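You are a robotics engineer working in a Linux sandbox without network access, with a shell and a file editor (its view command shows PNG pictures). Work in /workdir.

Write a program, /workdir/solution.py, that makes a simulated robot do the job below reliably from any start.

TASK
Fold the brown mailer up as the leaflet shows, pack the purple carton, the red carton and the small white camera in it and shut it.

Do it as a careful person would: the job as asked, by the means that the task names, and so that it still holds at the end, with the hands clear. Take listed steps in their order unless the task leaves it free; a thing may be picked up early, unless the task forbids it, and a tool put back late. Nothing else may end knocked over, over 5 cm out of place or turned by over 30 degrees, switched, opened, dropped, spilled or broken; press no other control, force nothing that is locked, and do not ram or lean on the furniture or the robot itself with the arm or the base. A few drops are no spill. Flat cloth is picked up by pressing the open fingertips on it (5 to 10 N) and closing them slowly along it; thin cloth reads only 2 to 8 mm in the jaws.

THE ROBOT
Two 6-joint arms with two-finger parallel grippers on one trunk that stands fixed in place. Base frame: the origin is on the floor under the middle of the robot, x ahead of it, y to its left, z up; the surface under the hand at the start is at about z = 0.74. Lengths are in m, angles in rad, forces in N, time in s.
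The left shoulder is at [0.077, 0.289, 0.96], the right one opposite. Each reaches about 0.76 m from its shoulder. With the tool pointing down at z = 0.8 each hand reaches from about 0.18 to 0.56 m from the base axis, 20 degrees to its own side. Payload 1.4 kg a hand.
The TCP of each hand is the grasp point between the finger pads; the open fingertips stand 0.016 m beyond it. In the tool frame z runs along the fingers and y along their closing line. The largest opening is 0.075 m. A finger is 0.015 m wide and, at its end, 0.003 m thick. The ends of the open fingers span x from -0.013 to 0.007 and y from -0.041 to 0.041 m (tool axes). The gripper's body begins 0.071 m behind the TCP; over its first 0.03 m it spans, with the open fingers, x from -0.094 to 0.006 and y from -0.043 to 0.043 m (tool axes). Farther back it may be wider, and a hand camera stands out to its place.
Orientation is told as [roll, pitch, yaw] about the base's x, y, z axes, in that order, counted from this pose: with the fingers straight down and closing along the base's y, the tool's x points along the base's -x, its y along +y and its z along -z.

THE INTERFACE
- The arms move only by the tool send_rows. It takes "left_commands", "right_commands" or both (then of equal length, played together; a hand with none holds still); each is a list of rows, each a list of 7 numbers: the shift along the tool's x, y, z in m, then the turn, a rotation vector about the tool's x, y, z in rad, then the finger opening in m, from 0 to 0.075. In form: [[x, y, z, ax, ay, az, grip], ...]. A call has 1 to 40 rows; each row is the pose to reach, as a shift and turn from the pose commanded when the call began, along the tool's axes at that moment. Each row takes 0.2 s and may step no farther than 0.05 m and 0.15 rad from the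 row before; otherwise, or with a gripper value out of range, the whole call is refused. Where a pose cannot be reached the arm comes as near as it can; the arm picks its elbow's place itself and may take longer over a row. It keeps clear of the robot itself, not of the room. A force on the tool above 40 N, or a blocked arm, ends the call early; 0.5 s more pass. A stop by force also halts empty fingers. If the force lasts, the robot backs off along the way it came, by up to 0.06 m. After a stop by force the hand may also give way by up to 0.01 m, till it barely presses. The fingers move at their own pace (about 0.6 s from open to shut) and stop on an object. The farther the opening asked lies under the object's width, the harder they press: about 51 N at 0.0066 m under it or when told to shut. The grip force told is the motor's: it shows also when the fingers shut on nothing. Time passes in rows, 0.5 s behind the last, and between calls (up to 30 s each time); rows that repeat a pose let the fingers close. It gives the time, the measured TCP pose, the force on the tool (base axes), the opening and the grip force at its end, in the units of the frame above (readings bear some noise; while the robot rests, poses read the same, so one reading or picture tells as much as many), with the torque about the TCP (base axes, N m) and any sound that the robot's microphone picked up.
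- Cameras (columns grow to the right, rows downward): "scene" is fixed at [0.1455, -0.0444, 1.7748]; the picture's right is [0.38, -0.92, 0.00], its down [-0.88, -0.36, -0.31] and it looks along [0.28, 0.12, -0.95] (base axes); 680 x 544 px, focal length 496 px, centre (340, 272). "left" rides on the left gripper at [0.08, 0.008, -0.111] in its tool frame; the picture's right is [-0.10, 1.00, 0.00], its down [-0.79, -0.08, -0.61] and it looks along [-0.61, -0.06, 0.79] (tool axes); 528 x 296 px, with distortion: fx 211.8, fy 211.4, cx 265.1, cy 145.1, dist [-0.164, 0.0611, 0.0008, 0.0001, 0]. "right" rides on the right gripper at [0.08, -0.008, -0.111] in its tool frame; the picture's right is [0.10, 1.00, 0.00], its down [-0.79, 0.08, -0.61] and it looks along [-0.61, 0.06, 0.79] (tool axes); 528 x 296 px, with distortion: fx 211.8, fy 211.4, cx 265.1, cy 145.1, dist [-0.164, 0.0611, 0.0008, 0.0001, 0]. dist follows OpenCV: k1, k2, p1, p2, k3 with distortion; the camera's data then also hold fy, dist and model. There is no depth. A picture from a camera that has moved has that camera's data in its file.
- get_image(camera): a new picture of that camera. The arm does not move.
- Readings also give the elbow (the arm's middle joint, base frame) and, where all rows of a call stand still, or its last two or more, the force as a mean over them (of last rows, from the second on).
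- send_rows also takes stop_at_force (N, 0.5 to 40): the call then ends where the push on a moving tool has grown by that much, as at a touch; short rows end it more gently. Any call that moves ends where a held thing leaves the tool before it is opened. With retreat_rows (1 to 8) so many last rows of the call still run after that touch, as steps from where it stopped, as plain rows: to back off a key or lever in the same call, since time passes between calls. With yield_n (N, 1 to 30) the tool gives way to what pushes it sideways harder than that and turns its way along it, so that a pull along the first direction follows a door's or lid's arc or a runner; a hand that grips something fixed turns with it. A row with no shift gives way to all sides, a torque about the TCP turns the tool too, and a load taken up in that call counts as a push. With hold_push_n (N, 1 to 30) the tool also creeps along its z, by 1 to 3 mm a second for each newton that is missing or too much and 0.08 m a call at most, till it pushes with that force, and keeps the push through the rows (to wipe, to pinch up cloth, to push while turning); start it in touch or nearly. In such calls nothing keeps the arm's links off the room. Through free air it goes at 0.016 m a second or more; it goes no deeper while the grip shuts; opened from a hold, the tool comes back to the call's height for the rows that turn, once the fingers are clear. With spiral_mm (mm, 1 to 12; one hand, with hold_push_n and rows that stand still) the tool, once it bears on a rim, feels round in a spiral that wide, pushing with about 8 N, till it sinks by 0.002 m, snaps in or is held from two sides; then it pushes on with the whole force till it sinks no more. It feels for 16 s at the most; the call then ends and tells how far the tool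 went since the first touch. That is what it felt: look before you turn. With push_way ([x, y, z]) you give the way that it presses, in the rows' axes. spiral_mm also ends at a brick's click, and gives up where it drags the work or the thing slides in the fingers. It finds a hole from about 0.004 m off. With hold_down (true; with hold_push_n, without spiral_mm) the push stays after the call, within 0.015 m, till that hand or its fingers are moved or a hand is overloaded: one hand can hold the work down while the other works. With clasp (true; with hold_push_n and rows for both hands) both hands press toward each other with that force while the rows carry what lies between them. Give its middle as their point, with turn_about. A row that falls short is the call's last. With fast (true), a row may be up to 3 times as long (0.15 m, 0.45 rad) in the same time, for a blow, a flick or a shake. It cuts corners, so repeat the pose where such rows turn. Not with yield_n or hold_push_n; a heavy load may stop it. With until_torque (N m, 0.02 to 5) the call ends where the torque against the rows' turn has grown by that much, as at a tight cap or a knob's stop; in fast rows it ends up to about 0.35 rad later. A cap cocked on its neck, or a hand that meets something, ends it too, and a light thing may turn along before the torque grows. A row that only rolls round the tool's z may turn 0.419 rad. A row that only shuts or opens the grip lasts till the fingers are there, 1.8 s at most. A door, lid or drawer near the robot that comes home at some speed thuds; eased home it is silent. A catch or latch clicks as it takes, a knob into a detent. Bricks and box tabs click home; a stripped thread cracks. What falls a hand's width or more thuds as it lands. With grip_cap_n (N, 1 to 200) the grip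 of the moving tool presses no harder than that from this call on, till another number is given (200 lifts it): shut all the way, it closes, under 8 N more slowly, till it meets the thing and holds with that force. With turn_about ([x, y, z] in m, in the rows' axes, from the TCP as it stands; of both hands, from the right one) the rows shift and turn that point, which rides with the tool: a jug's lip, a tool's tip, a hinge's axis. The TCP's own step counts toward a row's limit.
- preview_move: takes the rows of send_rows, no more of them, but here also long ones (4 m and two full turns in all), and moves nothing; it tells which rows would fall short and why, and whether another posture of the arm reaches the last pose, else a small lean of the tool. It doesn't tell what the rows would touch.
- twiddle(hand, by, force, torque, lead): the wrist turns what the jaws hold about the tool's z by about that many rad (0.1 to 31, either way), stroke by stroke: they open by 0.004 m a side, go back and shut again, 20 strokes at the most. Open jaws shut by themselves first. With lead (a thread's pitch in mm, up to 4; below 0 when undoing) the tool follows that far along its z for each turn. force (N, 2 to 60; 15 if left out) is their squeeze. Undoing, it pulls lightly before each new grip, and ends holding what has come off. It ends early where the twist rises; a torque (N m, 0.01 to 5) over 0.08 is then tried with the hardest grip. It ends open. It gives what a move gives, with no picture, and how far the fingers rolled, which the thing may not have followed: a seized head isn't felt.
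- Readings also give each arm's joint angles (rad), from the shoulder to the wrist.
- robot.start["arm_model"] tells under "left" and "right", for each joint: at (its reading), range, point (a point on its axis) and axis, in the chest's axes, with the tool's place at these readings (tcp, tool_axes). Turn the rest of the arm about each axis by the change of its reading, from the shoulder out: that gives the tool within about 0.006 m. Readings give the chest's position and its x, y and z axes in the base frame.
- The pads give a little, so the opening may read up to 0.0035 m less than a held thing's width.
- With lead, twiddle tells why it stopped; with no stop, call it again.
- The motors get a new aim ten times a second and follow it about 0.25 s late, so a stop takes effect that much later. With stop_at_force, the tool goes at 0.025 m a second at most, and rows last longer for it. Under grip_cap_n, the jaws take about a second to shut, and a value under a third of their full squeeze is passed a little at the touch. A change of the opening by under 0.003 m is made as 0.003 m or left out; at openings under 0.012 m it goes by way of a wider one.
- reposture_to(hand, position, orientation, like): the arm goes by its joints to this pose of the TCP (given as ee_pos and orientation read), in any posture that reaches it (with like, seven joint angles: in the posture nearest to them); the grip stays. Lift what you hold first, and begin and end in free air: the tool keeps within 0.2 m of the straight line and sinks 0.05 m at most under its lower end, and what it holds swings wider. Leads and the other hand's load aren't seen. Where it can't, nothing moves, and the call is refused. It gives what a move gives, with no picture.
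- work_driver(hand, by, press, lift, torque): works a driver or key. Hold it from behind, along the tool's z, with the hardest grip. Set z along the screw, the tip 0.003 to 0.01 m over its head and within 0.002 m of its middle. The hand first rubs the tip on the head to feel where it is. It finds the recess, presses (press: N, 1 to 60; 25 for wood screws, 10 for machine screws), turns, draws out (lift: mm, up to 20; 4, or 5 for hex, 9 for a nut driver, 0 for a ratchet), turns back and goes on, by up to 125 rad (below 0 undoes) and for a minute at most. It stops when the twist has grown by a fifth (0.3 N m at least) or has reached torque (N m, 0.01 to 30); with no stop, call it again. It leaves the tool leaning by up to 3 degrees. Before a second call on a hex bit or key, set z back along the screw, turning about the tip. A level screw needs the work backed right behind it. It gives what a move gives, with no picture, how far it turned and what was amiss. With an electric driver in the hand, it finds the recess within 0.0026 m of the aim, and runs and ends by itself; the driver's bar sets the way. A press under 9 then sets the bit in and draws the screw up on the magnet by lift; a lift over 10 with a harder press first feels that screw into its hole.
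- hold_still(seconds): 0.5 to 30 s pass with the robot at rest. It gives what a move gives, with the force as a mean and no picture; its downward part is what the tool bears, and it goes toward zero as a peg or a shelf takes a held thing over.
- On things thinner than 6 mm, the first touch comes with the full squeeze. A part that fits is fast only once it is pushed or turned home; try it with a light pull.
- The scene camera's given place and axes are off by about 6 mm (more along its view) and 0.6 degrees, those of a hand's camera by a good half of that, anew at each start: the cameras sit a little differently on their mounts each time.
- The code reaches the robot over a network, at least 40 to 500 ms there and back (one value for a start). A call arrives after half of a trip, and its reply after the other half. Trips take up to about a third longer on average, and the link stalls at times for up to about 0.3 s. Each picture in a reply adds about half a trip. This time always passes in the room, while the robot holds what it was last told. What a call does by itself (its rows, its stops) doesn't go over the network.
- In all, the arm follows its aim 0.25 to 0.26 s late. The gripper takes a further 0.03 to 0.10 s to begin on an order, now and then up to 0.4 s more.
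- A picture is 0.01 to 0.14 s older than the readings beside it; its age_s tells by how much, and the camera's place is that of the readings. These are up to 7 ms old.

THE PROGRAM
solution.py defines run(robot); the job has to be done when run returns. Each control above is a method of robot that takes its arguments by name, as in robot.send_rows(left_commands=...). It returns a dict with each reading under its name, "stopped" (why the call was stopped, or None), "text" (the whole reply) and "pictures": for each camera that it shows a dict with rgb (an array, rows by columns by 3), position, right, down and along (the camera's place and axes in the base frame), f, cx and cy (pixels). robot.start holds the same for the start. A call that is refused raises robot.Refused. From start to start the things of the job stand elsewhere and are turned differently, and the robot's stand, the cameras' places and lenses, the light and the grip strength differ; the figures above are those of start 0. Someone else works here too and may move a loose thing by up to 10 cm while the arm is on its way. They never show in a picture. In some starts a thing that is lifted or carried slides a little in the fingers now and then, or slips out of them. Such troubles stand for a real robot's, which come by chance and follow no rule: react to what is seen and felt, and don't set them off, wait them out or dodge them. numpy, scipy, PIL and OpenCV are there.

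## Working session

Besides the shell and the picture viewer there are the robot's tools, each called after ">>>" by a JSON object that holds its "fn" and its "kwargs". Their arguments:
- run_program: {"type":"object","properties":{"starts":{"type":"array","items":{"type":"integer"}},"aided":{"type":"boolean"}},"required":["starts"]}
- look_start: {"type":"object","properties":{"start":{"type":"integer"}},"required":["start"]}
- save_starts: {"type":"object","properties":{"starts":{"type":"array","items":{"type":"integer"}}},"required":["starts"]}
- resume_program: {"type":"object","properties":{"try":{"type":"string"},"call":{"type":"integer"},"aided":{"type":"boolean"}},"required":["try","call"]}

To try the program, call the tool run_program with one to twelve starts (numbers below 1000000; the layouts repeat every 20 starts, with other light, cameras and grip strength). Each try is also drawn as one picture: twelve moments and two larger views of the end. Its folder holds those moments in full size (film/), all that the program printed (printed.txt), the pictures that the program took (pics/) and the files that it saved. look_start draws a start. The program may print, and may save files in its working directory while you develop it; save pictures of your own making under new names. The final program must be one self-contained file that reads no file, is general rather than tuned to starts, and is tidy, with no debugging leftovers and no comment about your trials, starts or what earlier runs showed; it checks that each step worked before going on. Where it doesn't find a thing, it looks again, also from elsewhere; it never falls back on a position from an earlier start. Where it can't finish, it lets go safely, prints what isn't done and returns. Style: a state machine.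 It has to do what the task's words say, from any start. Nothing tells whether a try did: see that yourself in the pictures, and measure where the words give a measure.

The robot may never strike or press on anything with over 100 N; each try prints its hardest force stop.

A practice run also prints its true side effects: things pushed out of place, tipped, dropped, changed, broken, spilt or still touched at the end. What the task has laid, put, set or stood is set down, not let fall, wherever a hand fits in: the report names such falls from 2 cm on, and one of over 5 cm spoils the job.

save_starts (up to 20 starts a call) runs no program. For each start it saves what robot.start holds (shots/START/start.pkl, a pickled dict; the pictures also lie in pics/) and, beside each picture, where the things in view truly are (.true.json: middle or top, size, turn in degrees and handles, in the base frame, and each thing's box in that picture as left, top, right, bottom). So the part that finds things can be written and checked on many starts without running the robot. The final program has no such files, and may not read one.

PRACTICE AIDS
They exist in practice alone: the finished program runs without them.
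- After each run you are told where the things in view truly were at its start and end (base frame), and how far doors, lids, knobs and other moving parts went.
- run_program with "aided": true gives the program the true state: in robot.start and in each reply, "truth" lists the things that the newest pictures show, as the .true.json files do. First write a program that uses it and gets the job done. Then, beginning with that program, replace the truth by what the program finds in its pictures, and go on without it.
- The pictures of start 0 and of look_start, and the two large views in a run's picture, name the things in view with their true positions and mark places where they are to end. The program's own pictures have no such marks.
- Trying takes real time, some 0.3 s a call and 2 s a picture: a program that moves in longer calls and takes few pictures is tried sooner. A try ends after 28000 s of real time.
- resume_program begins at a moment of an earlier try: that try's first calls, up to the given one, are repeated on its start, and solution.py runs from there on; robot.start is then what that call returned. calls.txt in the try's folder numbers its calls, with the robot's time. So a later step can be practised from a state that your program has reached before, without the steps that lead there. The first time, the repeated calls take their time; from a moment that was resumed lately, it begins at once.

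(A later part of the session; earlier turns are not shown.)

```bash
cd /workdir && cat src/d_calib.py src/d_fit.py src/e_cell.py
```

```text
# ---------------------------------------------------------------- pictures

class View:
    """A picture with the place of its camera."""

    def __init__(self, picture, hand=None):
        self.rgb, self.hand = picture["rgb"], hand
        self.focal = np.array([picture["f"], picture.get("fy", picture["f"])])
        self.centre = np.array([picture["cx"], picture["cy"]])
        self.dist = np.array(picture.get("dist", np.zeros(5)))
        u, _, v = np.linalg.svd(np.array([picture["right"], picture["down"], picture["along"]]).T)
        self.given = pose(picture["position"], u @ v)
        if hand:
            self.joints, self.width = hand.joints + hand.bend(hand.joints, hand.heading), hand.width
            self.seat = inverse(hand.chain.forward(hand.joints)) @ self.given
        self.place = self.expected()
        logs = np.log(cv2.GaussianBlur(self.rgb.astype(np.float32), (0, 0), 0.8) + 4)
        self.light = logs.mean(axis=2)
        self.warmth = logs @ np.float32([1, -1.5, 0.5])     # higher on card than on the table, in light and shade
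        self.yellow = logs[..., 0] - logs[..., 2]
        self.free = ~self.own_gripper()

    def expected(self):
        if not self.hand:
            return self.given
        return self.hand.chain.forward(self.joints + self.hand.offset) @ self.seat @ nudge(self.hand.mount)

    def project(self, points, place=None):
        local = carry(inverse(self.place if place is None else place), points)
        depth = np.maximum(local[..., 2], 1e-3)
        x, y = local[..., 0] / depth, local[..., 1] / depth
        k1, k2, p1, p2, _ = self.dist
        r2 = np.minimum(x * x + y * y, 9.0)
        scale = 1 + k1 * r2 + k2 * r2 * r2
        flat = np.stack([x * scale + 2 * p1 * x * y + p2 * (r2 + 2 * x * x),
                         y * scale + p1 * (r2 + 2 * y * y) + 2 * p2 * x * y], axis=-1)
        return np.clip(flat * self.focal + self.centre, -5000, 5000)

    def shows(self, pixels):
        """Which of these pixels are in the picture and not on the camera's own gripper."""
        seen = np.all((pixels > 6) & (pixels < np.array(self.free.shape[::-1]) - 6), axis=-1)
        seen[seen] = self.free[pixels[seen, 1].astype(int), pixels[seen, 0].astype(int)]
        return seen

    def own_gripper(self):
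        """Mask of the pixels that the camera's own gripper covers."""
        mask = np.zeros(self.rgb.shape[:2], np.uint8)
        if self.hand:
            for sign in (1, -1):
                finger = np.array([(7, 0, 16), (7, 3, 16), (-8, 0, 16), (7, 0, -70), (7, 27, -60), (-94, 0, -60),
                                   (-94, 25, -60), (7, 27, -75)]) * MM
                pixels = self.project((finger + [0, self.width / 2, 0]) * [1, sign, 1], self.seat @ nudge(self.hand.mount))
                cv2.fillConvexPoly(mask, cv2.convexHull(pixels.astype(np.int32)), 1)
            mask[222:, 130:400] = 1
            mask = cv2.dilate(mask, np.ones((17, 17), np.uint8))
        return mask > 0


def sample(image, pixels):
    return map_coordinates(image, [pixels[..., 1], pixels[..., 0]], order=1, mode="nearest")


def blank_rim():
    """Points along the rim of the flat blank, and their outward directions."""
    outlines = [(outline / MM).astype(np.float32) for *_, outline in PANELS.values()]
    points, normals = [], []
    for outline in outlines:
        for a, b in zip(outline, np.roll(outline, -1, axis=0)):
            count = max(1, int(np.linalg.norm(b - a) / 4))
            normal = unit([b[1] - a[1], a[0] - b[0]])
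            for point in a + (b - a) * ((np.arange(count) + 0.5) / count)[:, None]:
                if all(cv2.pointPolygonTest(other, tuple(point + normal * out), False) < 0
                       for other in outlines for out in (2, 5, 8)):
                    points.append([*point, CARD])
                    normals.append([*normal, 0])
    return np.array(points) * MM, np.array(normals)


RIM, RIM_OUT = blank_rim()
STEP_KERNEL = np.r_[np.linspace(0.4, 1, 8), 0, -np.linspace(1, 0.4, 8)] / 5.6


def find_steps(image, pixels, normals, radius, highest):
    """Offset along each normal, and height, of the best downward step in an image."""
    along = np.arange(-radius - 4, radius + 4.01, 0.5)
    tangents = normals[:, ::-1] * [-1, 1]
    profile = 0
    for aside in (-2, 0, 2):
        line = (pixels + aside * tangents)[:, None] + normals[:, None] * along[:, None]
        profile = profile + sample(image, line) / 3
    steps = np.lib.stride_tricks.sliding_window_view(profile, len(STEP_KERNEL), axis=1) @ STEP_KERNEL
    steps[steps > highest] = 0
    along = along[8:-8]
    best = (steps * np.exp(-(along / radius) ** 2 / 2)).argmax(axis=1)
    height = steps[np.arange(len(best)), best]
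    weight = np.maximum(steps - 0.7 * height[:, None], 0) * (np.abs(along - along[best][:, None]) < 2.1)
    return (weight * along).sum(axis=1) / (weight.sum(axis=1) + 1e-9), height


def search_blank(view):
    """Rough pose of the flat blank as this picture has it, and the share of its rim that shows there."""
    cell, reach = 0.004, 4
    xs, ys = np.arange(-0.1, 0.95, cell), np.arange(-0.6, 0.7, cell)
    pixels = view.project(grid(xs, ys)).astype(np.float32)
    warmth = cv2.GaussianBlur(cv2.remap(view.warmth, pixels[..., 0], pixels[..., 1], cv2.INTER_LINEAR), (0, 0), 1)
    seen = view.shows(pixels)
    steps = []
    for angle in np.arange(16) * np.pi / 8:
        shift = np.round(np.array([np.cos(angle), np.sin(angle)]) * reach).astype(int)
        step = np.roll(warmth, shift, (0, 1)) - np.roll(warmth, -shift, (0, 1))
        valid = np.roll(seen, shift, (0, 1)) & np.roll(seen, -shift, (0, 1))
        steps.append(np.where(valid, np.where(step < 0.17, np.clip(step / 0.06, -0.5, 1), 0) - 0.2, 0).astype(np.float32))
    rows, columns = slice(65, 175), slice(90, 230)      # where the mailer's middle may lie
    best = (-1, None)
    for yaw in np.radians(np.arange(-45, 46, 3)):
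        cells = np.round(RIM[::2] @ rot_z(yaw).T / cell).astype(int)
        ways = np.round((np.arctan2(RIM_OUT[::2, 1], RIM_OUT[::2, 0]) + yaw) * 8 / np.pi).astype(int) % 16
        score = sum(steps[way][rows.start + i:rows.stop + i, columns.start + j:columns.stop + j]
                    for (i, j, _), way in zip(cells, ways)) / len(cells)
        i, j = np.unravel_index(score.argmax(), score.shape)
        if score[i, j] > best[0]:
            best = (score[i, j], on_table(xs[rows][i], ys[columns][j], yaw))
    return best[::-1]


def fit_to_blank(view, blank):
    """The camera's place in the frame of the flat blank, how sure that is, and the number of rim points that agree."""
    start = inverse(blank) @ view.place
    change = np.zeros(6)
    for radius in (14, 14, 10, 7, 5, 4, 3, 3):
        place = start @ nudge(change)
        pixels = view.project(RIM, place)
        tangents = view.project(RIM + np.cross(RIM_OUT, [0, 0, MM]), place) - pixels
        normals = tangents[:, ::-1] * [1, -1] / (np.linalg.norm(tangents, axis=1)[:, None] + 1e-9)
        normals *= np.sign(((view.project(RIM + RIM_OUT * MM, place) - pixels) * normals).sum(axis=1))[:, None]
        seen = view.shows(pixels)
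        offsets, heights = find_steps(view.warmth, pixels, normals, radius, 0.16)
        seen &= heights > 0.03
        slopes = np.stack([((view.project(RIM, start @ nudge(change + d * 1e-4)) - pixels) * normals).sum(axis=1) / 1e-4
                           for d in np.eye(6)], axis=1)
        prior = np.diag(1 / np.repeat([0.01, 0.05], 3) ** 2) * radius ** 2 / 4
        weights = seen * 1.0
        for _ in range(6):
            knowledge = slopes.T @ (weights[:, None] * slopes)
            step = np.linalg.solve(knowledge + prior, slopes.T @ (weights * offsets) - prior @ change)
            misses = offsets - slopes @ step
            weights = seen / (1 + (4 * misses / radius) ** 2)
        change += step
    spread = np.linalg.inv(knowledge / 9 + prior * 0.01)
    return start @ nudge(change), spread, int((seen & (np.abs(misses) < 1)).sum())


FINGERTIP = np.array([6, 0.7, 16]) * MM       # the corner that stands highest in the hand's picture


def find_fingertips(views):
    """Pixels of the two fingertips, which stay dark in all of a hand's pictures."""
    view = views[0]
    bright = np.max([cv2.GaussianBlur(v.rgb[..., 0].astype(np.float32), (0, 0), 0.6) for v in views], axis=0)
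    found = []
    for sign in (1, -1):
        point = (FINGERTIP + [0, view.width / 2, 0]) * [1, sign, 1]
        left, top = np.round(view.project(point, view.seat)).astype(int) - 20
        patch = cv2.resize(bright[top:top + 52, left:left + 40], None, fx=4, fy=4, interpolation=cv2.INTER_CUBIC)
        dark = np.percentile(patch[-40:], 15)
        rows = np.percentile(patch[:80], 30)
        _, labels = cv2.connectedComponents((patch < 0.55 * dark + 0.45 * rows).astype(np.uint8))
        counts = np.bincount(labels[-8:].ravel(), minlength=2)
        ys, xs = np.nonzero(labels == 1 + counts[1:].argmax())
        if len(ys) > 500 and ys.min() > 4:
            apex = np.array([xs[ys < ys.min() + 6].mean(), ys.min()])
            found.append((point, (apex + 0.5) / 4 - 0.5 + [left, top]))
    return found


def blank_in(sighting):
    """The pose of the flat blank that a sighting gives."""
    view, place, _ = sighting
    seen = view.expected() @ inverse(place)
    return on_table(*seen[:2, 3], rotvec(seen[:3, :3])[2])


def apart(a, b):
    """How far the rim of the mailer moves, in mm, between two poses of it."""
    step = gap(a, b)
    return (np.linalg.norm(step[:3]) + 0.15 * np.linalg.norm(step[3:])) / MM


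def calibrate(hands, sightings, blank):
    """Fit joint offsets, camera mounts and the blank's pose to the sightings of the blank. Returns that pose."""
    tips = {hand: find_fingertips([view for view, *_ in sightings if view.hand is hand]) for hand in hands}
    seats = {view.hand: view for view, *_ in sightings}
    weights = [np.linalg.inv(np.linalg.cholesky(spread + np.diag(np.repeat([0.001, 0.002], 3) ** 2)))
               for _, _, spread in sightings]
    usual = np.r_[[0.1, 0.1, 0.3], np.tile(np.repeat([0.03, 0.03, 0.003, 0.006], 3), len(hands))]

    def apply(values):
        for hand, part in zip(hands, values[3:].reshape(-1, 12)):
            hand.offset, hand.mount = part[:6], part[6:]
        return blank @ nudge([values[0], values[1], 0, 0, 0, values[2]])

    def misses(scaled):
        base = apply(scaled * usual)
        result = [scaled]
        result += [weight @ gap(view.expected(), base @ place) for (view, place, _), weight in zip(sightings, weights)]
        result += [(pixel - seats[hand].project(point, seats[hand].seat @ nudge(hand.mount))) / 0.7
                   for hand in hands for point, pixel in tips[hand]]
        return np.concatenate(result)

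    return apply(least_squares(misses, np.zeros(len(usual)), loss="soft_l1", f_scale=2, ftol=1e-4).x * usual)


def grid(xs, ys, height=0.0):
    return np.stack([*np.meshgrid(xs, ys, indexing="ij"), np.full((len(xs), len(ys)), TABLE + height)], axis=-1)


def usual(view, image, points):
    """The median of an image over those of the points that the view shows."""
    pixels = view.project(points)
    return np.median(sample(image, pixels[view.shows(pixels)]))


def free_beside(view, blank):
    """How far the table is free from the middle of the flat blank towards the side of the view's hand."""
    aside = np.arange(0.255, 0.37, 0.002)
    ground = grid(np.arange(0.31, 0.39, 0.004), blank[1, 3] + view.hand.sign * aside, 0.02)
    pixels = view.project(ground)
    seen = view.shows(pixels) & (np.abs(carry(inverse(blank), ground)[..., 1]) > 0.255)
    warmer = seen * (sample(view.warmth, pixels) - usual(view, view.warmth, carry(blank, RIM + 0.012 * RIM_OUT)))
    taken = warmer > max(0.05, 0.4 * np.percentile(warmer, 97))
    share = np.convolve(taken.sum(axis=0) / np.maximum(seen.sum(axis=0), 5), np.ones(5) / 5, "same")
    return aside[share > 0.5].min(initial=aside[-1])


def choose_place(view, blank, lane):
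    """Where to work: in the middle of the lane and within good reach, with the lid clear of anything white behind it."""
    cell = 0.002
    xs, ys = np.arange(0.45, 0.78, cell), blank[1, 3] + np.arange(-0.1, 0.25, cell)
    pixels = view.project(grid(xs, ys))
    card = usual(view, view.yellow, carry(blank, RIM - 0.01 * RIM_OUT))
    white = view.shows(pixels) & (sample(view.yellow, pixels) < card - 0.25) & (ys > blank[1, 3] + 0.06)
    blocked = np.maximum.accumulate(cv2.morphologyEx(white.astype(np.uint8), cv2.MORPH_OPEN, np.ones((7, 7))), axis=0)
    room = np.minimum(cv2.distanceTransform(1 - blocked, cv2.DIST_L2, 3) * cell / MM, 99)

    def place(nearer, aside, yaw):
        return on_table((402 - 0.5 * yaw - nearer) * MM, lane + aside * MM, yaw * DEG)

    def cost(option):
        rim = carry(place(*option), RIM[RIM[:, 0] > 0.15])
        clear = sample(room, (rim[:, 1::-1] - [ys[0], xs[0]]) / cell).min()
        return np.abs(option) @ (0.2, 0.2, 0.5) + 4 * max(0, 8 - clear)

    return place(*min(product((0, 6, 12), range(0, -17, -4), range(0, -17, -1)), key=cost))


# ---------------------------------------------------------------- seeing the folded mailer

def panel_edges():
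    """Points along each panel's outline in the flat blank: the panel's number, the point and the outward direction."""
    numbers, points, outward = [], [], []
    for number, (*_, outline) in enumerate(PANELS.values()):
        for a, b in zip(outline, np.roll(outline, -1, axis=0)):
            count = round(np.linalg.norm(b - a) / 0.005)
            for share in (np.arange(count) + 0.5) / max(count, 1):
                numbers.append(number)
                points.append([*(a + share * (b - a)), CARD / 2 * MM])
                outward.append(unit([b[1] - a[1], a[0] - b[0], 0]))
    return np.array(numbers), np.array(points), np.array(outward)


def panel_chart():
    """For each panel, the square millimetres of the flat blank that it covers."""
    chart = np.zeros((len(PANELS), 640, 640), np.uint8)
    for layer, (*_, outline) in zip(chart, PANELS.values()):
        cv2.fillPoly(layer, [np.round(outline[:, ::-1] / MM + 300).astype(np.int32)], 1)
    return chart > 0


EDGE_PANEL, EDGE_POINT, EDGE_OUT = panel_edges()
CHART = panel_chart()
LOOSE = ("front", "back", "lid", "tuck", "left wing", "right wing")     # once folded, these shift a little on their own


def first_hits(frames, origin, points):
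    """The panel that the ray to each point meets first, or -1, and how far along the way to the point that is."""
    start = np.einsum("pi,pij->pj", origin - frames[:, :3, 3], frames[:, :3, :3])[:, None]
    rays = (points - origin) @ frames[:, :3, :3]
    share = (CARD / 2 * MM - start[..., 2]) / (rays[..., 2] + 1e-12)
    cells = np.clip((start[..., :2] + share[..., None] * rays[..., :2]) / MM + 300.5, 0, 639).astype(int)
    share = np.where(CHART[np.arange(len(frames))[:, None], cells[..., 0], cells[..., 1]] & (share > 0), share, np.inf)
    return np.where(np.isfinite(share.min(axis=0)), share.argmin(axis=0), -1), share.min(axis=0)


class Evidence:
    """How well a picture bears out the edges that the mailer would show in it."""

    def __init__(self, view, other=None):
        self.view = view
        self.images = {blur: cv2.GaussianBlur(np.dstack([view.warmth, view.light]), (0, 0), blur) for blur in (0.7, 2.5)}

    def edges(self, box, angles):
        """Pixels, normals and lengths of the edges in view, which of them stand against the room, and by how much their inner side is darker."""
        view, frames = self.view, panel_frames(box, angles)
        frames = np.array([frames[name] for name in PANELS])
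        origin, turns = view.place[:3, 3], frames[EDGE_PANEL, :3, :3]
        points = np.einsum("nij,nj->ni", turns, EDGE_POINT) + frames[EDGE_PANEL, :3, 3]
        seen = view.shows(view.project(points))
        own, points, outward, turns = EDGE_PANEL[seen], points[seen], np.einsum("nij,nj->ni", turns[seen], EDGE_OUT[seen]), turns[seen]
        facing = frames[:, :3, 2] * np.sign(((origin - frames[:, :3, 3]) * frames[:, :3, 2]).sum(axis=1))[:, None]
        facing = np.vstack([facing, UP])
        distance = np.linalg.norm(points - origin, axis=1)[:, None]
        across = np.cross(np.cross(outward, turns[:, :, 2]), points - origin) / distance
        length = np.linalg.norm(across, axis=1)[:, None] + 1e-9
        across *= np.sign((across * outward).sum(axis=1))[:, None] / length
        aside = across * distance * 0.009
        (inner, outer), (_, beyond) = (np.split(part, 2) for part in first_hits(frames, origin, np.vstack([points - aside, points + aside])))
        joined = np.abs(beyond - 1) < 0.035
        alike = (facing[own] * facing[outer]).sum(axis=1) > 0.93
        shown = (inner == own) & np.where(joined, ~alike, beyond > 1)
        rim = facing[own] * np.sign((facing[own] * across).sum(axis=1))[:, None]
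        points = points + CARD / 2 * MM * np.where(joined[:, None], facing[own] + facing[outer], rim)
        pixels = view.project(points[shown])
        normals = view.project((points + aside)[shown]) - pixels
        weights = (length / distance)[:, 0] * np.where(joined, 0.5, 1) * 0.25
        darker = facing[outer, 2].clip(0) - facing[own, 2].clip(0)
        return pixels, normals / np.linalg.norm(normals, axis=1)[:, None], weights[shown], (outer < 0)[shown], darker[shown]

    def scores(self, box, angles, blur):
        pixels, normals, weights, free, darker = self.edges(box, angles)
        if not len(pixels):
            return pixels, weights, weights
        lines = np.float32(pixels + np.array([-1, 1])[:, None, None] * normals * (1 + blur))
        inside, outside = cv2.remap(self.images[blur], lines[..., 0], lines[..., 1], cv2.INTER_LINEAR)
        warmth, light = (inside - outside).T
        shaded = np.abs(darker) > 0.25
        colour = np.tanh(warmth / 0.09)
        shade = np.tanh(np.where(shaded, -np.sign(darker) * light, np.abs(light)) / 0.35)
        return pixels, weights, np.where(free, np.where(shaded, 0.5 * colour + 0.7 * shade, colour), shade) - 0.2

    def score(self, box, angles, blur):
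        _, weights, scores = self.scores(box, angles, blur)
        return weights @ scores


def climb(score, values, steps, blur):
    """Change one value at a time by its step for as long as that raises the score."""
    values, best = np.array(values, float), score(values, blur)
    for _ in range(12):
        start = best
        for change in np.diag(steps):
            for way in (change, -change):
                before = best
                while (trial := score(values + way, blur)) > best:
                    values, best = values + way, trial
                if best > before:
                    break
        if best == start:
            break
    return values


def fit_mailer(pictures, box, angles, sought, reach):
    """The mailer's pose, within reach mm of the one expected, and its angles, and the share of its edges that the pictures bear out."""
    loose = list(dict.fromkeys([*sought, *(name for name in LOOSE if angles.get(name))]))
    expected = np.array([0, 0, 0, *(angles.get(name, 0) for name in loose)])

    def shape(values):
        return box @ nudge([values[0] * MM, values[1] * MM, 0, 0, 0, values[2] * DEG]), {**angles, **dict(zip(loose, values[3:]))}

    def score(values, blur):
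        return sum(picture.score(*shape(values), blur) for picture in pictures) - 0.02 * np.abs(values - expected).sum()

    def best(options, count=1):
        return sorted(options, key=lambda values: -score(values, 2.5))[:count]

    def refine(values):
        for name in sought:
            at = np.arange(len(values)) == 3 + loose.index(name)
            values, = best(np.where(at, angle, values) for angle in range(0, 121, 4))
        for size, blur in ((2, 2.5), (1, 0.7), (0.4, 0.7)):
            values = climb(score, values, size * np.array([1, 1, 0.5] + [1.5] * len(loose)), blur)
        return values

    shifts = np.arange(-reach, reach + 1, 6)
    turns = np.arange(-(reach // 20), reach // 20 + 1) * 5
    starts = best((np.r_[place, expected[3:]] for place in product(shifts, shifts, turns)), 1 + reach // 30)
    values = max(map(refine, starts), key=lambda values: score(values, 0.7))
    weights, scores = np.hstack([picture.scores(*shape(values), 0.7)[1:] for picture in pictures])
    return *shape(values), weights @ scores / max(weights.sum(), 60)


# ---------------------------------------------------------------- the work place

def tool_axes(sign, ahead, inward, yaw, pitch=0):
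    """Fingers turned by yaw about the vertical, tilted to point ahead and inward, then pitched on; mirrored if sign is -1."""
    return rot([0, -pitch * DEG, 0]) @ rot(np.array([-sign * inward, -ahead, 0]) * DEG) @ rot_z(sign * yaw * DEG) @ DOWN


class Way(NamedTuple):
    """A way point, told for the left side in mm, degrees and N."""

    tip: Sequence                   # the middle between the fingertips, or the end of one finger's pad
    angles: Sequence                # ahead, inward, yaw and, if given, pitch
    opening: float = 0
    finger: int = 0                 # 1 or -1: which finger the tip is
    push: Sequence = (0, 0, 0)
    grip: float = None              # the opening asked for, where the jaws are to squeeze
    twist: Sequence = (0, 0, 0)     # torque about the tip, in N mm

    def up(self, height):
        return self._replace(tip=np.add(self.tip, (0, 0, height)))

    def back(self, length):
        return self._replace(tip=self.tip - tool_axes(1, *self.angles)[:, 2] * length)

    def within(self, frame, sign):
        """Tool pose, opening and wrench in the base frame."""
        axes = tool_axes(sign, *self.angles)
        lever = axes @ [0, sign * self.finger * self.opening / 2, 16] * MM
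        point, force, twist = np.array([self.tip, self.push, self.twist], float) * [1, sign, 1]
        wrench = np.array([force, np.cross(lever, force) + sign * twist * MM]) @ frame[:3, :3].T
        return frame @ pose(point * MM - lever, axes), (self.opening if self.grip is None else self.grip) * MM, wrench.ravel()


def stance(frame, sign, *way):
    return Way(*way).within(frame, sign)


ROOM = on_table(0, 0, 0)
LOOK = Way((-55, 150, 135), (4, 12, 0), 75)
OVERVIEWS = [Way((330, 130, 200), (0, 0, 0), 75), Way((400, 150, 200), (15, 5, 0), 75), Way((300, 220, 200), (0, 10, -30), 75)]
SURVEY = [Way(tip, angles, 75) for tip, angles in [
    ((-20, 130, 150), (0, 0, 0)), ((40, 130, 65), (0, 20, -70)), ((40, 120, 75), (0, 42, -70)),
    ((0, 130, 70), (11, 4, 40)), ((-40, 110, 90), (13, 15, -20))]] + [LOOK]


class Cell:
    """The robot, the mailer and what is known of them."""

    def __init__(self, robot):
        self.arms = Arms(robot)
        self.left, self.right = self.arms.hands["left"], self.arms.hands["right"]
        self.both = (self.left, self.right)
        self.box = self.pinned = None
        self.angles = {}

    def sight(self):
        """Each hand's sighting of the flat blank, if it has one: its view, the camera's place over the blank and how sure that is."""
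        sightings = []
        for hand in self.both:
            view = self.arms.look(hand.side)
            place, spread, count = fit_to_blank(view, self.box) if self.box is not None else (None, None, 0)
            if count < 150:
                anew = fit_to_blank(view, search_blank(view)[0])
                place, spread, count = anew if anew[2] > 1.1 * count else (place, spread, count)
            self.log('sight', hand.side, count)
            if count > 90:
                sightings.append((view, place, spread))
        return sightings

    def log(self, *words):
        pass

    def go(self, ways, speed=0.2, frame=None, **options):
        """Move hands along way points: tuples of stance()'s arguments, each told for the hand's own side."""
        frame = self.box if frame is None else frame
        frames = frame if isinstance(frame, dict) else dict.fromkeys(ways, frame)
        paths = {hand: [stance(frames[hand], hand.sign, *point) for point in points] for hand, points in ways.items()}
        self.arms.move(paths, speed, **options)

    def settle(self, hand, way, frame=None):
        self.arms.settle(hand, way.within(self.box if frame is None else frame, hand.sign))

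    def pinch(self, hand, way, force, frame=None):
        """Shut the jaws at a way point with this force, and wait till they stand still."""
        for _ in range(4):
            before = hand.width
            self.go({hand: [way]}, 0.06, frame, grip_cap_n=force, rest=1)
            if hand.width < 0.004 or before - hand.width < 0.001:
                break

    def reaches(self, hand, way):
        return hand.reaches(way.within(self.box, hand.sign)[0])

    def note(self, tag):
        pass
```

```bash
cd /workdir && cat src/f_steps.py
```

```text
# ---------------------------------------------------------------- folding

GRIP, LIGHT = 12, 5
PRESS = 22      # N with which one hand holds the mailer down
AHEAD, OUT, UP = np.eye(3)


def resistance(angle, length):
    """Torque in N mm that folds a crease of this length, in mm, to an angle."""
    return 1.4 * length * min(angle + 10, 0.44 * angle + 24) * DEG


def on_panel(name, point, **angles):
    """Where a point of the flat blank is once it is folded, in mm."""
    frames = panel_frames(np.eye(4), {key.replace("_", " "): angle for key, angle in angles.items()})
    return carry(frames[name], np.array([*point, CARD / 2]) * MM) / MM


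class Flap:
    """A flap that lies on the table, told for the left side; crease is the point of it next to the working finger."""

    def __init__(self, crease, outward, reach, length, aside):
        self.crease, self.outward = np.array([*crease, 0.0]), outward
        self.reach, self.length, self.aside = reach, length, aside
        self.finger = 1 if outward[1] else -1

    def along(self, angle):
        return self.outward * np.cos(angle * DEG) + UP * np.sin(angle * DEG)

    def onward(self, angle):
        return self.along(angle + 90)

    def spot(self, angle, radius, crease=None):
        """A point on the flap's outer face."""
        crease = self.crease + UP * CARD / 2 if crease is None else crease
        return crease + self.along(angle) * radius - self.onward(angle) * CARD / 2

    def tilt(self, lead, share=0):
        """The tool's angles with a pad facing the flap; lead tilts the fingertip towards the crease."""
        aside = np.interp(share, (0, 1), self.aside)
        return (aside, lead, 0) if self.finger > 0 else (lead, aside, -90)

    def contact(self, angle, radius, force, crease=None):
        """Way point that bears on the flap: the pad under its edge at first, later the fingertip on its face."""
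        share = min(1, angle / 100)
        lead = 10 + 18 * share
        under = self.spot(angle, self.reach, crease) - UP * min(16, 0.013 * self.reach * angle)
        tip = under + np.clip((angle - 45) / 40, 0, 1) * (self.spot(angle, radius, crease) - under)
        slope = min(90 - angle, lead + 22)
        push = self.along(180 - slope) * force / np.sin((slope + angle) * DEG)
        return Way(tip + 2 * UP, self.tilt(lead, min(1, 1.5 * share)), 60 - 38 * share, self.finger, push)


FRONT_WALL = Flap((-61.5, 55), -AHEAD, 70.5, 200, (12, 30))
BACK_EAR = Flap((90, 99.7), OUT, 56.3, 66, (20, 20))

# The inner fingertip's way while it rolls a side: u, v, z, ahead, lead, opening, inward and downward push.
# It starts close to the top crease, which would otherwise stay straight.
ROLL = np.array([
    (-10, 215, 75, 22, 33, 0, 0.5, -0.5), (-10, 193, 101, 22, 33, 0, 1, -0.3), (-10, 159, 113, 22, 36, 0, 1.3, 0),
    (-10, 125, 106, 22, 38, 12, 1.4, 0), (-10, 103, 91.5, 22, 38, 24, 2, 0.5), (-10, 96.4, 88.6, 22, 38, 24, 5, 4),
    (-10, 91, 85, 22, 38, 24, 6, 6), (-10, 86, 78.5, 22, 38, 24, 5, 9), (-8, 57, 77, 22, 16, 50, 2, 4),
    (-4, 57, 60, 25, 14, 50, 1.5, 4), (2, 60, 44, 29, 10, 46, 1.5, 2), (14, 72, 32, 35, 5, 33, 1.5, 0.5), (29, 89.8, 27, 42, 1, 15, 1.5, 0)])


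# Where the holding hand stands: on the flat mailer, between the ears of its side, and clear of the rising back wall.
PIN_FLAT, PIN_EARS, PIN_WALLS = Way((0, 15, 4), (0, 45, 0)), Way((18, 47, 4), (0, 22, 0)), Way((0, 20, 4), (14, 32, -90))


class Folder(Cell):
    def pin(self, hand, way):
        """Hold the mailer's bottom down with the closed fingers; only then does the other hand let go of it."""
        before = self.pinned
        turn = way.angles[2]
        self.go({hand: [Way((way.tip[0], way.tip[1] + 50, 118), (10, 20, turn * 0.6)), way.up(56), way.up(10)]})
        self.go({hand: [way]}, 0.06)
        self.hold(hand, way._replace(push=-PRESS * UP))
        if before:
            self.unpin(before)

    def hold(self, hand, way):
        self.pinned = (hand, way, self.box)
        self.go({hand: [way]}, 0.06)

    def unpin(self, pinned):
        hand, hold, frame = pinned
        eased = hold._replace(push=(0, 0, 0))
        self.go({hand: [eased, eased.up(25), eased.up(70), Way((-10, 110, 122), (12, 17, 0.6 * hold.angles[2]))]}, frame=frame)

    def work(self, hand, points, speed, brace=0.55, rigid=False, **options):
        """Move one hand while the other, which holds the mailer, pushes back; with a rigid grip it also turns back."""
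        holder, hold, frame = self.pinned
        counter = []
        for point in (Way(*point) for point in points):
            push = brace * np.multiply(point.push, (-1, 1, 0))
            twist = rigid * np.cross(np.multiply(point.tip, (1, -1, 1)) - hold.tip, push) * UP
            counter.append(hold._replace(push=hold.push + push, twist=hold.twist + twist))
        self.go({hand: points, holder: counter}, speed, {hand: self.box, holder: frame}, **options)

    def where(self, hand, finger=0):
        """Where a fingertip is on the mailer, told for the left side in mm."""
        return carry(inverse(self.box) @ hand.pose, [0, hand.sign * finger * hand.width / 2, 0.016]) / MM * [1, hand.sign, 1]

    def towing(self):
        """Where both hands' fingertips stand to draw the mailer over the table."""
        return Way((np.clip(440 - self.box[0, 3] / MM, -30, 45), 138, 4), (0, 20, 0))

    def slide(self, target):
        """Draw the flat mailer over the table to a pose."""
        touch = self.towing()._replace(push=-10 * UP)
        self.go({hand: [self.towing().up(12)] for hand in self.both})
        self.go({hand: [self.towing(), touch] for hand in self.both}, 0.06)

        def fingertips():
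            return np.array([carry(hand.pose, [0, 0, 0.016]) for hand in self.both])

        held = carry(inverse(self.box), fingertips())
        for _ in range(3):
            misses = carry(target, held) - fingertips()
            if np.linalg.norm(misses[:, :2], axis=1).max() < 0.004:
                break
            drags = [4.6 * miss / max(np.linalg.norm(miss), 0.008) @ target[:3, :3] * (1, hand.sign, 0)
                     for hand, miss in zip(self.both, misses)]
            for frame in (self.box, target):
                self.go({hand: [touch._replace(push=touch.push + drag)] for hand, drag in zip(self.both, drags)}, 0.08, frame)
            (left, right), (from_left, from_right) = fingertips(), held
            yaw = np.arctan2(*(left - right)[1::-1]) - np.arctan2(*(from_left - from_right)[1::-1])
            self.box = on_table(*((left + right) / 2 - rot_z(yaw) @ held.mean(axis=0))[:2], yaw)
        eased = [Way(self.where(hand), touch.angles) for hand in self.both]
        self.go({hand: [way._replace(push=touch.push), way, way.up(60)] for hand, way in zip(self.both, eased)}, 0.12)

    def side_flap(self, hand):
        """The inner wall of a flat side, worked on far enough ahead to keep the hand's camera off the robot's shelf."""
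        x = carry(self.box, (0, 0.255 * hand.sign, 0))[0] / MM
        return Flap((np.clip(372 - x, -10, 25), 181.5), OUT, 68.5, 116, (12, 22))

    def abut(self, hand, flap, span, force):
        """Slide a pad over the table up to a flat flap's edge."""
        edge = flap.spot(0, flap.reach) + 2.5 * UP
        landing = Way(edge + 9 * flap.outward, flap.tilt(7), span, flap.finger)
        self.go({hand: [landing.up(40), landing.up(10)]})
        self.work(hand, [landing, landing._replace(push=-3 * UP)], 0.06)
        abutting = landing._replace(tip=edge, push=-3 * UP - force * flap.outward)
        self.work(hand, [abutting], 0.03)
        self.trace(hand, ['edge'], abutting, 0)
        return landing, abutting

    def flick(self, hand, flap):
        """Raise a small flat flap by the friction of a pad on its edge."""
        landing, abutting = self.abut(hand, flap, 50, 5)
        lifted = abutting._replace(tip=flap.spot(34, flap.reach) + 2 * UP, push=-4 * flap.along(24))
        self.work(hand, [lifted], 0.2)
        self.trace(hand, ['lifted'], lifted, 0)
        self.go({hand: [landing.up(36)]})

    def prise(self, hand, flap):
        """Raise a flat flap: one finger stands at its crease, the other grips its edge and is rocked up."""
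        span, shut = 75, 50
        pivot = flap.spot(0, flap.reach + 7 - span) + (CARD + 1.5) * UP

        def rocked(lead, press=0, grip=None):
            return Way(pivot, flap.tilt(lead), span if grip is None else span - 6, -flap.finger, -press * UP, grip)

        outside = Way(flap.spot(0, flap.reach + 7) + 2 * UP, flap.tilt(7), span, flap.finger)
        self.go({hand: [outside.up(40), outside.up(10)]})
        self.go({hand: [outside, outside._replace(push=-12 * UP)]}, 0.06)
        table = self.where(hand, flap.finger)[2]
        self.go({hand: [outside.up(4), rocked(-3).up(3), rocked(-3), rocked(-3, 18)]}, 0.06)
        touch = (self.where(hand, -flap.finger)[2] - table) / span / DEG + 0.4
        held = 0
        for _ in range(4):
            self.go({hand: [rocked(touch, 18)]}, 0.03)
            self.go({hand: [rocked(touch, 18)._replace(grip=shut)] + [rocked(touch - 1, 18)._replace(grip=shut)]}, grip_cap_n=12)
            width = hand.width / MM
            print('touch %.1f' % touch, self.tip(hand, flap.finger), self.tip(hand, -flap.finger), width, self.news())
            if width < shut + 3:
                touch += 1.2
                self.go({hand: [rocked(-6)._replace(grip=shut).up(3), rocked(-6).up(5), rocked(-3), rocked(-3, 18)]})
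                continue
            rock = -22 - 7 * held
            self.go({hand: [rocked(rock, 18, shut)]})
            held += hand.width / MM > shut + 3
            print('  rocked', self.tip(hand, flap.finger), self.tip(hand, -flap.finger), hand.width, self.news())
            free = [rocked(rock, 0, shut).up(1), rocked(rock).up(5), rocked(-8).up(6)]
            if held == 2:
                break
            pivot = pivot - flap.outward * np.clip(flap.reach - 1.5 - width, -3, 6)
            self.go({hand: free + [rocked(-4).up(3)]})
            self.go({hand: [rocked(-3), rocked(-3, 18)]}, 0.06)
        self.go({hand: [rocked(-29, 0, shut).up(1), rocked(-29).up(6), rocked(-20).up(16), rocked(0).up(45)]})
        return held > 0

    def get_under(self, hand, flap):
        outside = Way(flap.spot(0, flap.reach + 9), flap.tilt(9), 60, flap.finger)
        self.go({hand: [outside.up(45), outside.up(12)]})
        self.go({hand: [outside.up(2)]}, 0.04)

    def drive(self, hand, way, steps, speed=0.08, **options):
        """Follow way(step, extra force), which gives a way point and its direction; the extra force makes up for lag."""
        extra = 0
        for first in range(0, len(steps), 2):
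            points, directions = zip(*(way(step, extra) for step in steps[first:first + 2]))
            self.work(hand, points, speed, **options)
            lag = (points[-1].tip - self.where(hand, points[-1].finger)) @ directions[-1]
            extra = np.clip(extra + 0.15 * np.clip(lag, -10, 15), -2, 5)
            self.trace(hand, steps[first:first + 2], points[-1], extra)
        return lag

    def turn_over(self, hand, flap, last, force):
        """Fold a raised flap over to an angle, from which it springs back to about a right angle."""
        radius = flap.reach - 14

        def way(angle, extra):
            return flap.contact(angle, radius, resistance(angle, flap.length) / (radius + 4) + extra), flap.onward(angle)

        self.get_under(hand, flap)
        self.drive(hand, way, np.linspace(12, last, round(last / 28) * 2))
        self.work(hand, [flap.contact(last, radius, force)], 0.08, rest=12)
        self.note("over*")
        clear = flap.contact(70, radius, 0)
        self.work(hand, [flap.contact(angle, radius, 0) for angle in np.linspace(last, 70, 5)[1:]]
                  + [clear._replace(tip=clear.tip + 8 * flap.outward + 40 * UP)], 0.14)

    def fold_front_ear(self, hand, last):
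        """Pinch a front ear from above and turn it right round, so that it springs back to about a right angle."""
        first, wall = self.angles.get(hand.side + " front ear", 0), self.angles["front"]

        def hold(angle, opening, wall):
            return Way(on_panel("left front ear", (-110, 139), front=wall, left_front_ear=angle), (6, 0, min(most, 90 - angle)), opening)

        for most in (64, 58, 52, 46, 40):
            if all(self.reaches(hand, hold(first, 0, wall).up(height)) for height in (0, 60)):
                break
        astride = hold(first, 36 + (64 - most) / 2, wall)
        self.go({hand: [astride.up(60), astride.up(10)]})
        self.settle(hand, astride)
        gripped = max(first, 84 - most)
        self.pinch(hand, hold(gripped, 0, wall + 3), 20)
        self.trace(hand, ['grip'], hold(gripped, 0, wall + 3), 0)
        self.work(hand, [hold(angle, 0, 85) for angle in np.linspace(gripped, last, 8)[1:]], 0.2, rest=10)
        self.note("ear*")
        self.work(hand, [hold(angle, 0, 85) for angle in (130, 100)] + [hold(88, 24, 85), hold(88, 24, 85).up(55)], 0.2)

    def raise_back_wall(self, hand):
        """Pull the back wall up by its ear, and stay there to hold it. The ear ends turned out, clear of the front one."""

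        def hold(angle, extra=0.0, opening=0):
            splay = np.interp(angle, (86, 96, 97), (0, 5, 15))
            point = on_panel("left back ear", (114, 143), back=angle, left_back_ear=90 - splay)
            onward = np.cross(point - (61.5, point[1], CARD / 2), OUT)
            force = (resistance(angle, 200) + 100) / np.linalg.norm(onward) * (angle > 0) + extra
            slip = np.clip(angle - 45, 0, 50) / 50 * np.array([4, 0, -8])      # the ear pivots above the fingertips
            ahead = np.interp(angle, (0, 90), (12, 34))
            angles = (ahead * np.cos(splay * DEG), ahead * np.sin(splay * DEG), -splay)
            return Way(point + slip, angles, opening, 0, force * unit(onward)), unit(onward)

        self.go({hand: [hold(0, 0, 36)[0].up(70), hold(0, 0, 36)[0].up(14)]})
        self.settle(hand, hold(0, 0, 36)[0].up(-1))
        self.pinch(hand, hold(0)[0].up(-1), GRIP)
        self.trace(hand, ['gripped'], hold(0)[0], 0)
        self.drive(hand, hold, (8, 20, 35, 50, 65, 78, 86, 92))
        for extra in range(5):
            self.work(hand, [hold(96, extra)[0]], 0.08, rest=1)
            self.trace(hand, [96], hold(96)[0], extra)
            if self.where(hand)[0] < 12:
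                break
        held = hold(97)[0]._replace(push=(1, 0, -12))
        self.work(hand, [held], 0.1, 0, rest=3)
        self.trace(hand, ['pressed'], held, 0)
        self.pinch(hand, held, 200)
        return held

    def clamp_ears(self, hand):
        """Pinch both ears of one side at once and draw them down, which sets the front wall upright.

        Jaws that stand askew kink the front ear, so that a light grip takes hold of that one.
        """

        def at(u, z, push=0, opening=0, skew=5):
            return Way((u, 99.7 - (70 - u) * np.tan(skew * DEG), z), (22, 0, skew), opening, 0, (0.3 * push, 0, -push))

        across = at(-5, 26, opening=36)
        self.go({hand: [across.up(90), across.up(12)]})
        self.settle(hand, across)
        self.pinch(hand, across._replace(opening=0), LIGHT)
        self.trace(hand, ['across'], across, 0)
        for way in (at(-1, 19, 6), at(3, 12, 11), at(4, 9, 13)):
            self.work(hand, [way], 0.05, 0, rest=1)
            self.trace(hand, ['down'], way, 0)
        self.pinch(hand, way, 200)
        self.trace(hand, ['hard'], way, 0)
        return at(2, 9, skew=3)._replace(push=(1.5, -1.5, -17))

    def leave_ear(self, hand, held):
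        """Let go of the back ear, and turn it in again on the way out."""
        here = Way(self.where(hand), held.angles, 16)
        self.go({hand: [here, here._replace(tip=(24, 108, 54))]}, 0.1)
        self.go({hand: [((26, 82, 52), (30, 0, 10), 16, 0, (0, -1, 0))] * 2 + [((26, 96, 56), (30, 0, 0), 30), ((10, 98, 105), (30, 0, 0), 30)]}, 0.1)

    def lift_side(self, hand):
        """Raise a side flap by its edge till it stays up, and come round to its outer face."""
        flap = self.side_flap(hand)
        u = flap.crease[0]

        def lift(angle, extra):
            outer = np.interp(angle, (10, 25, 50, 105), (0, 6, 16, 60))
            crease = np.array([u, 103.5, CARD / 2]) + 71 * flap.along(outer) + 7 * flap.along(outer + (angle - outer) / 3)
            return flap.contact(angle, 60, 0.5 + angle / 100 + extra, crease), flap.onward(angle)

        self.get_under(hand, flap)
        self.drive(hand, lift, np.linspace(12, 105, 8))
        self.work(hand, [lift(angle, -1)[0] for angle in (80, 55)] + [((u, 245, z), (22, 15, 0), 45, 1) for z in (80, 112)], 0.14, grip_cap_n=200)
        self.work(hand, [((u, 243, 112), (22, 22, 0), opening) for opening in (20, 0)] + [((u, 240, 72), (22, 30, 0), 0)], 0.14)

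    def roll_side(self, hand):
        """Roll a raised side flap over the ears: the inner fingertip folds, the outer one backs the outer wall."""

        def way(step, extra=0.0):
            u, v, z, ahead, lead, opening, inward, down = (np.interp(step, range(len(ROLL)), column) for column in ROLL.T)
            push = -inward * OUT - down * UP
            return Way((u, v, z), (ahead, lead, 0), opening, -1, push + extra * unit(push)), unit(push)

        self.work(hand, [way(step)[0] for step in range(5)], 0.08)
        self.drive(hand, way, np.arange(4.5, len(ROLL) - 0.9, 0.5), 0.05)

    def lock_side(self, hand):
        """Press on a rolled side with the palm and ease its tabs over the slots till they drop in."""

        def pressing(force, opening, lead=0):
            return Way((30, 104.8 - opening / 2, 22), (42, lead, 0), opening, 0, (0, 0, -force), twist=(0, -62 * force, 0))

        clicks = self.arms.clicks
        for force, roll in ((21, 12), (24, 13), (27, 14)):
            self.go({hand: [pressing(0, 15, 1), pressing(force, 15, 1)]}, 0.05, rest=4)
            self.trace(hand, ['pressed'], pressing(force, 15), 0)
            self.go({hand: [pressing(force, 12, lead) for lead in (0, -7, -roll, -roll, 1)]}, 0.013)
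            self.trace(hand, ['swept'], pressing(force, 15), 0)
            self.go({hand: [pressing(30, 15, 2)]}, 0.02, rest=12)
            self.trace(hand, ['home'], pressing(force, 15), 0)
            if self.arms.clicks > clicks:
                return pressing(17, 10)._replace(grip=0)
        raise Trouble(f"the tabs of the {hand.side} side do not click in")

    def let_go(self, hand, angles):
        """Open the jaws that hold a wall and draw them out upward."""
        here = Way(self.where(hand), angles, 26)
        self.go({hand: [here._replace(opening=hand.width / MM, grip=0)]}, 0.1)
        self.go({hand: [here, here._replace(tip=(0, 98, 105), angles=(24, 0, 0))]}, 0.12, grip_cap_n=200)
```

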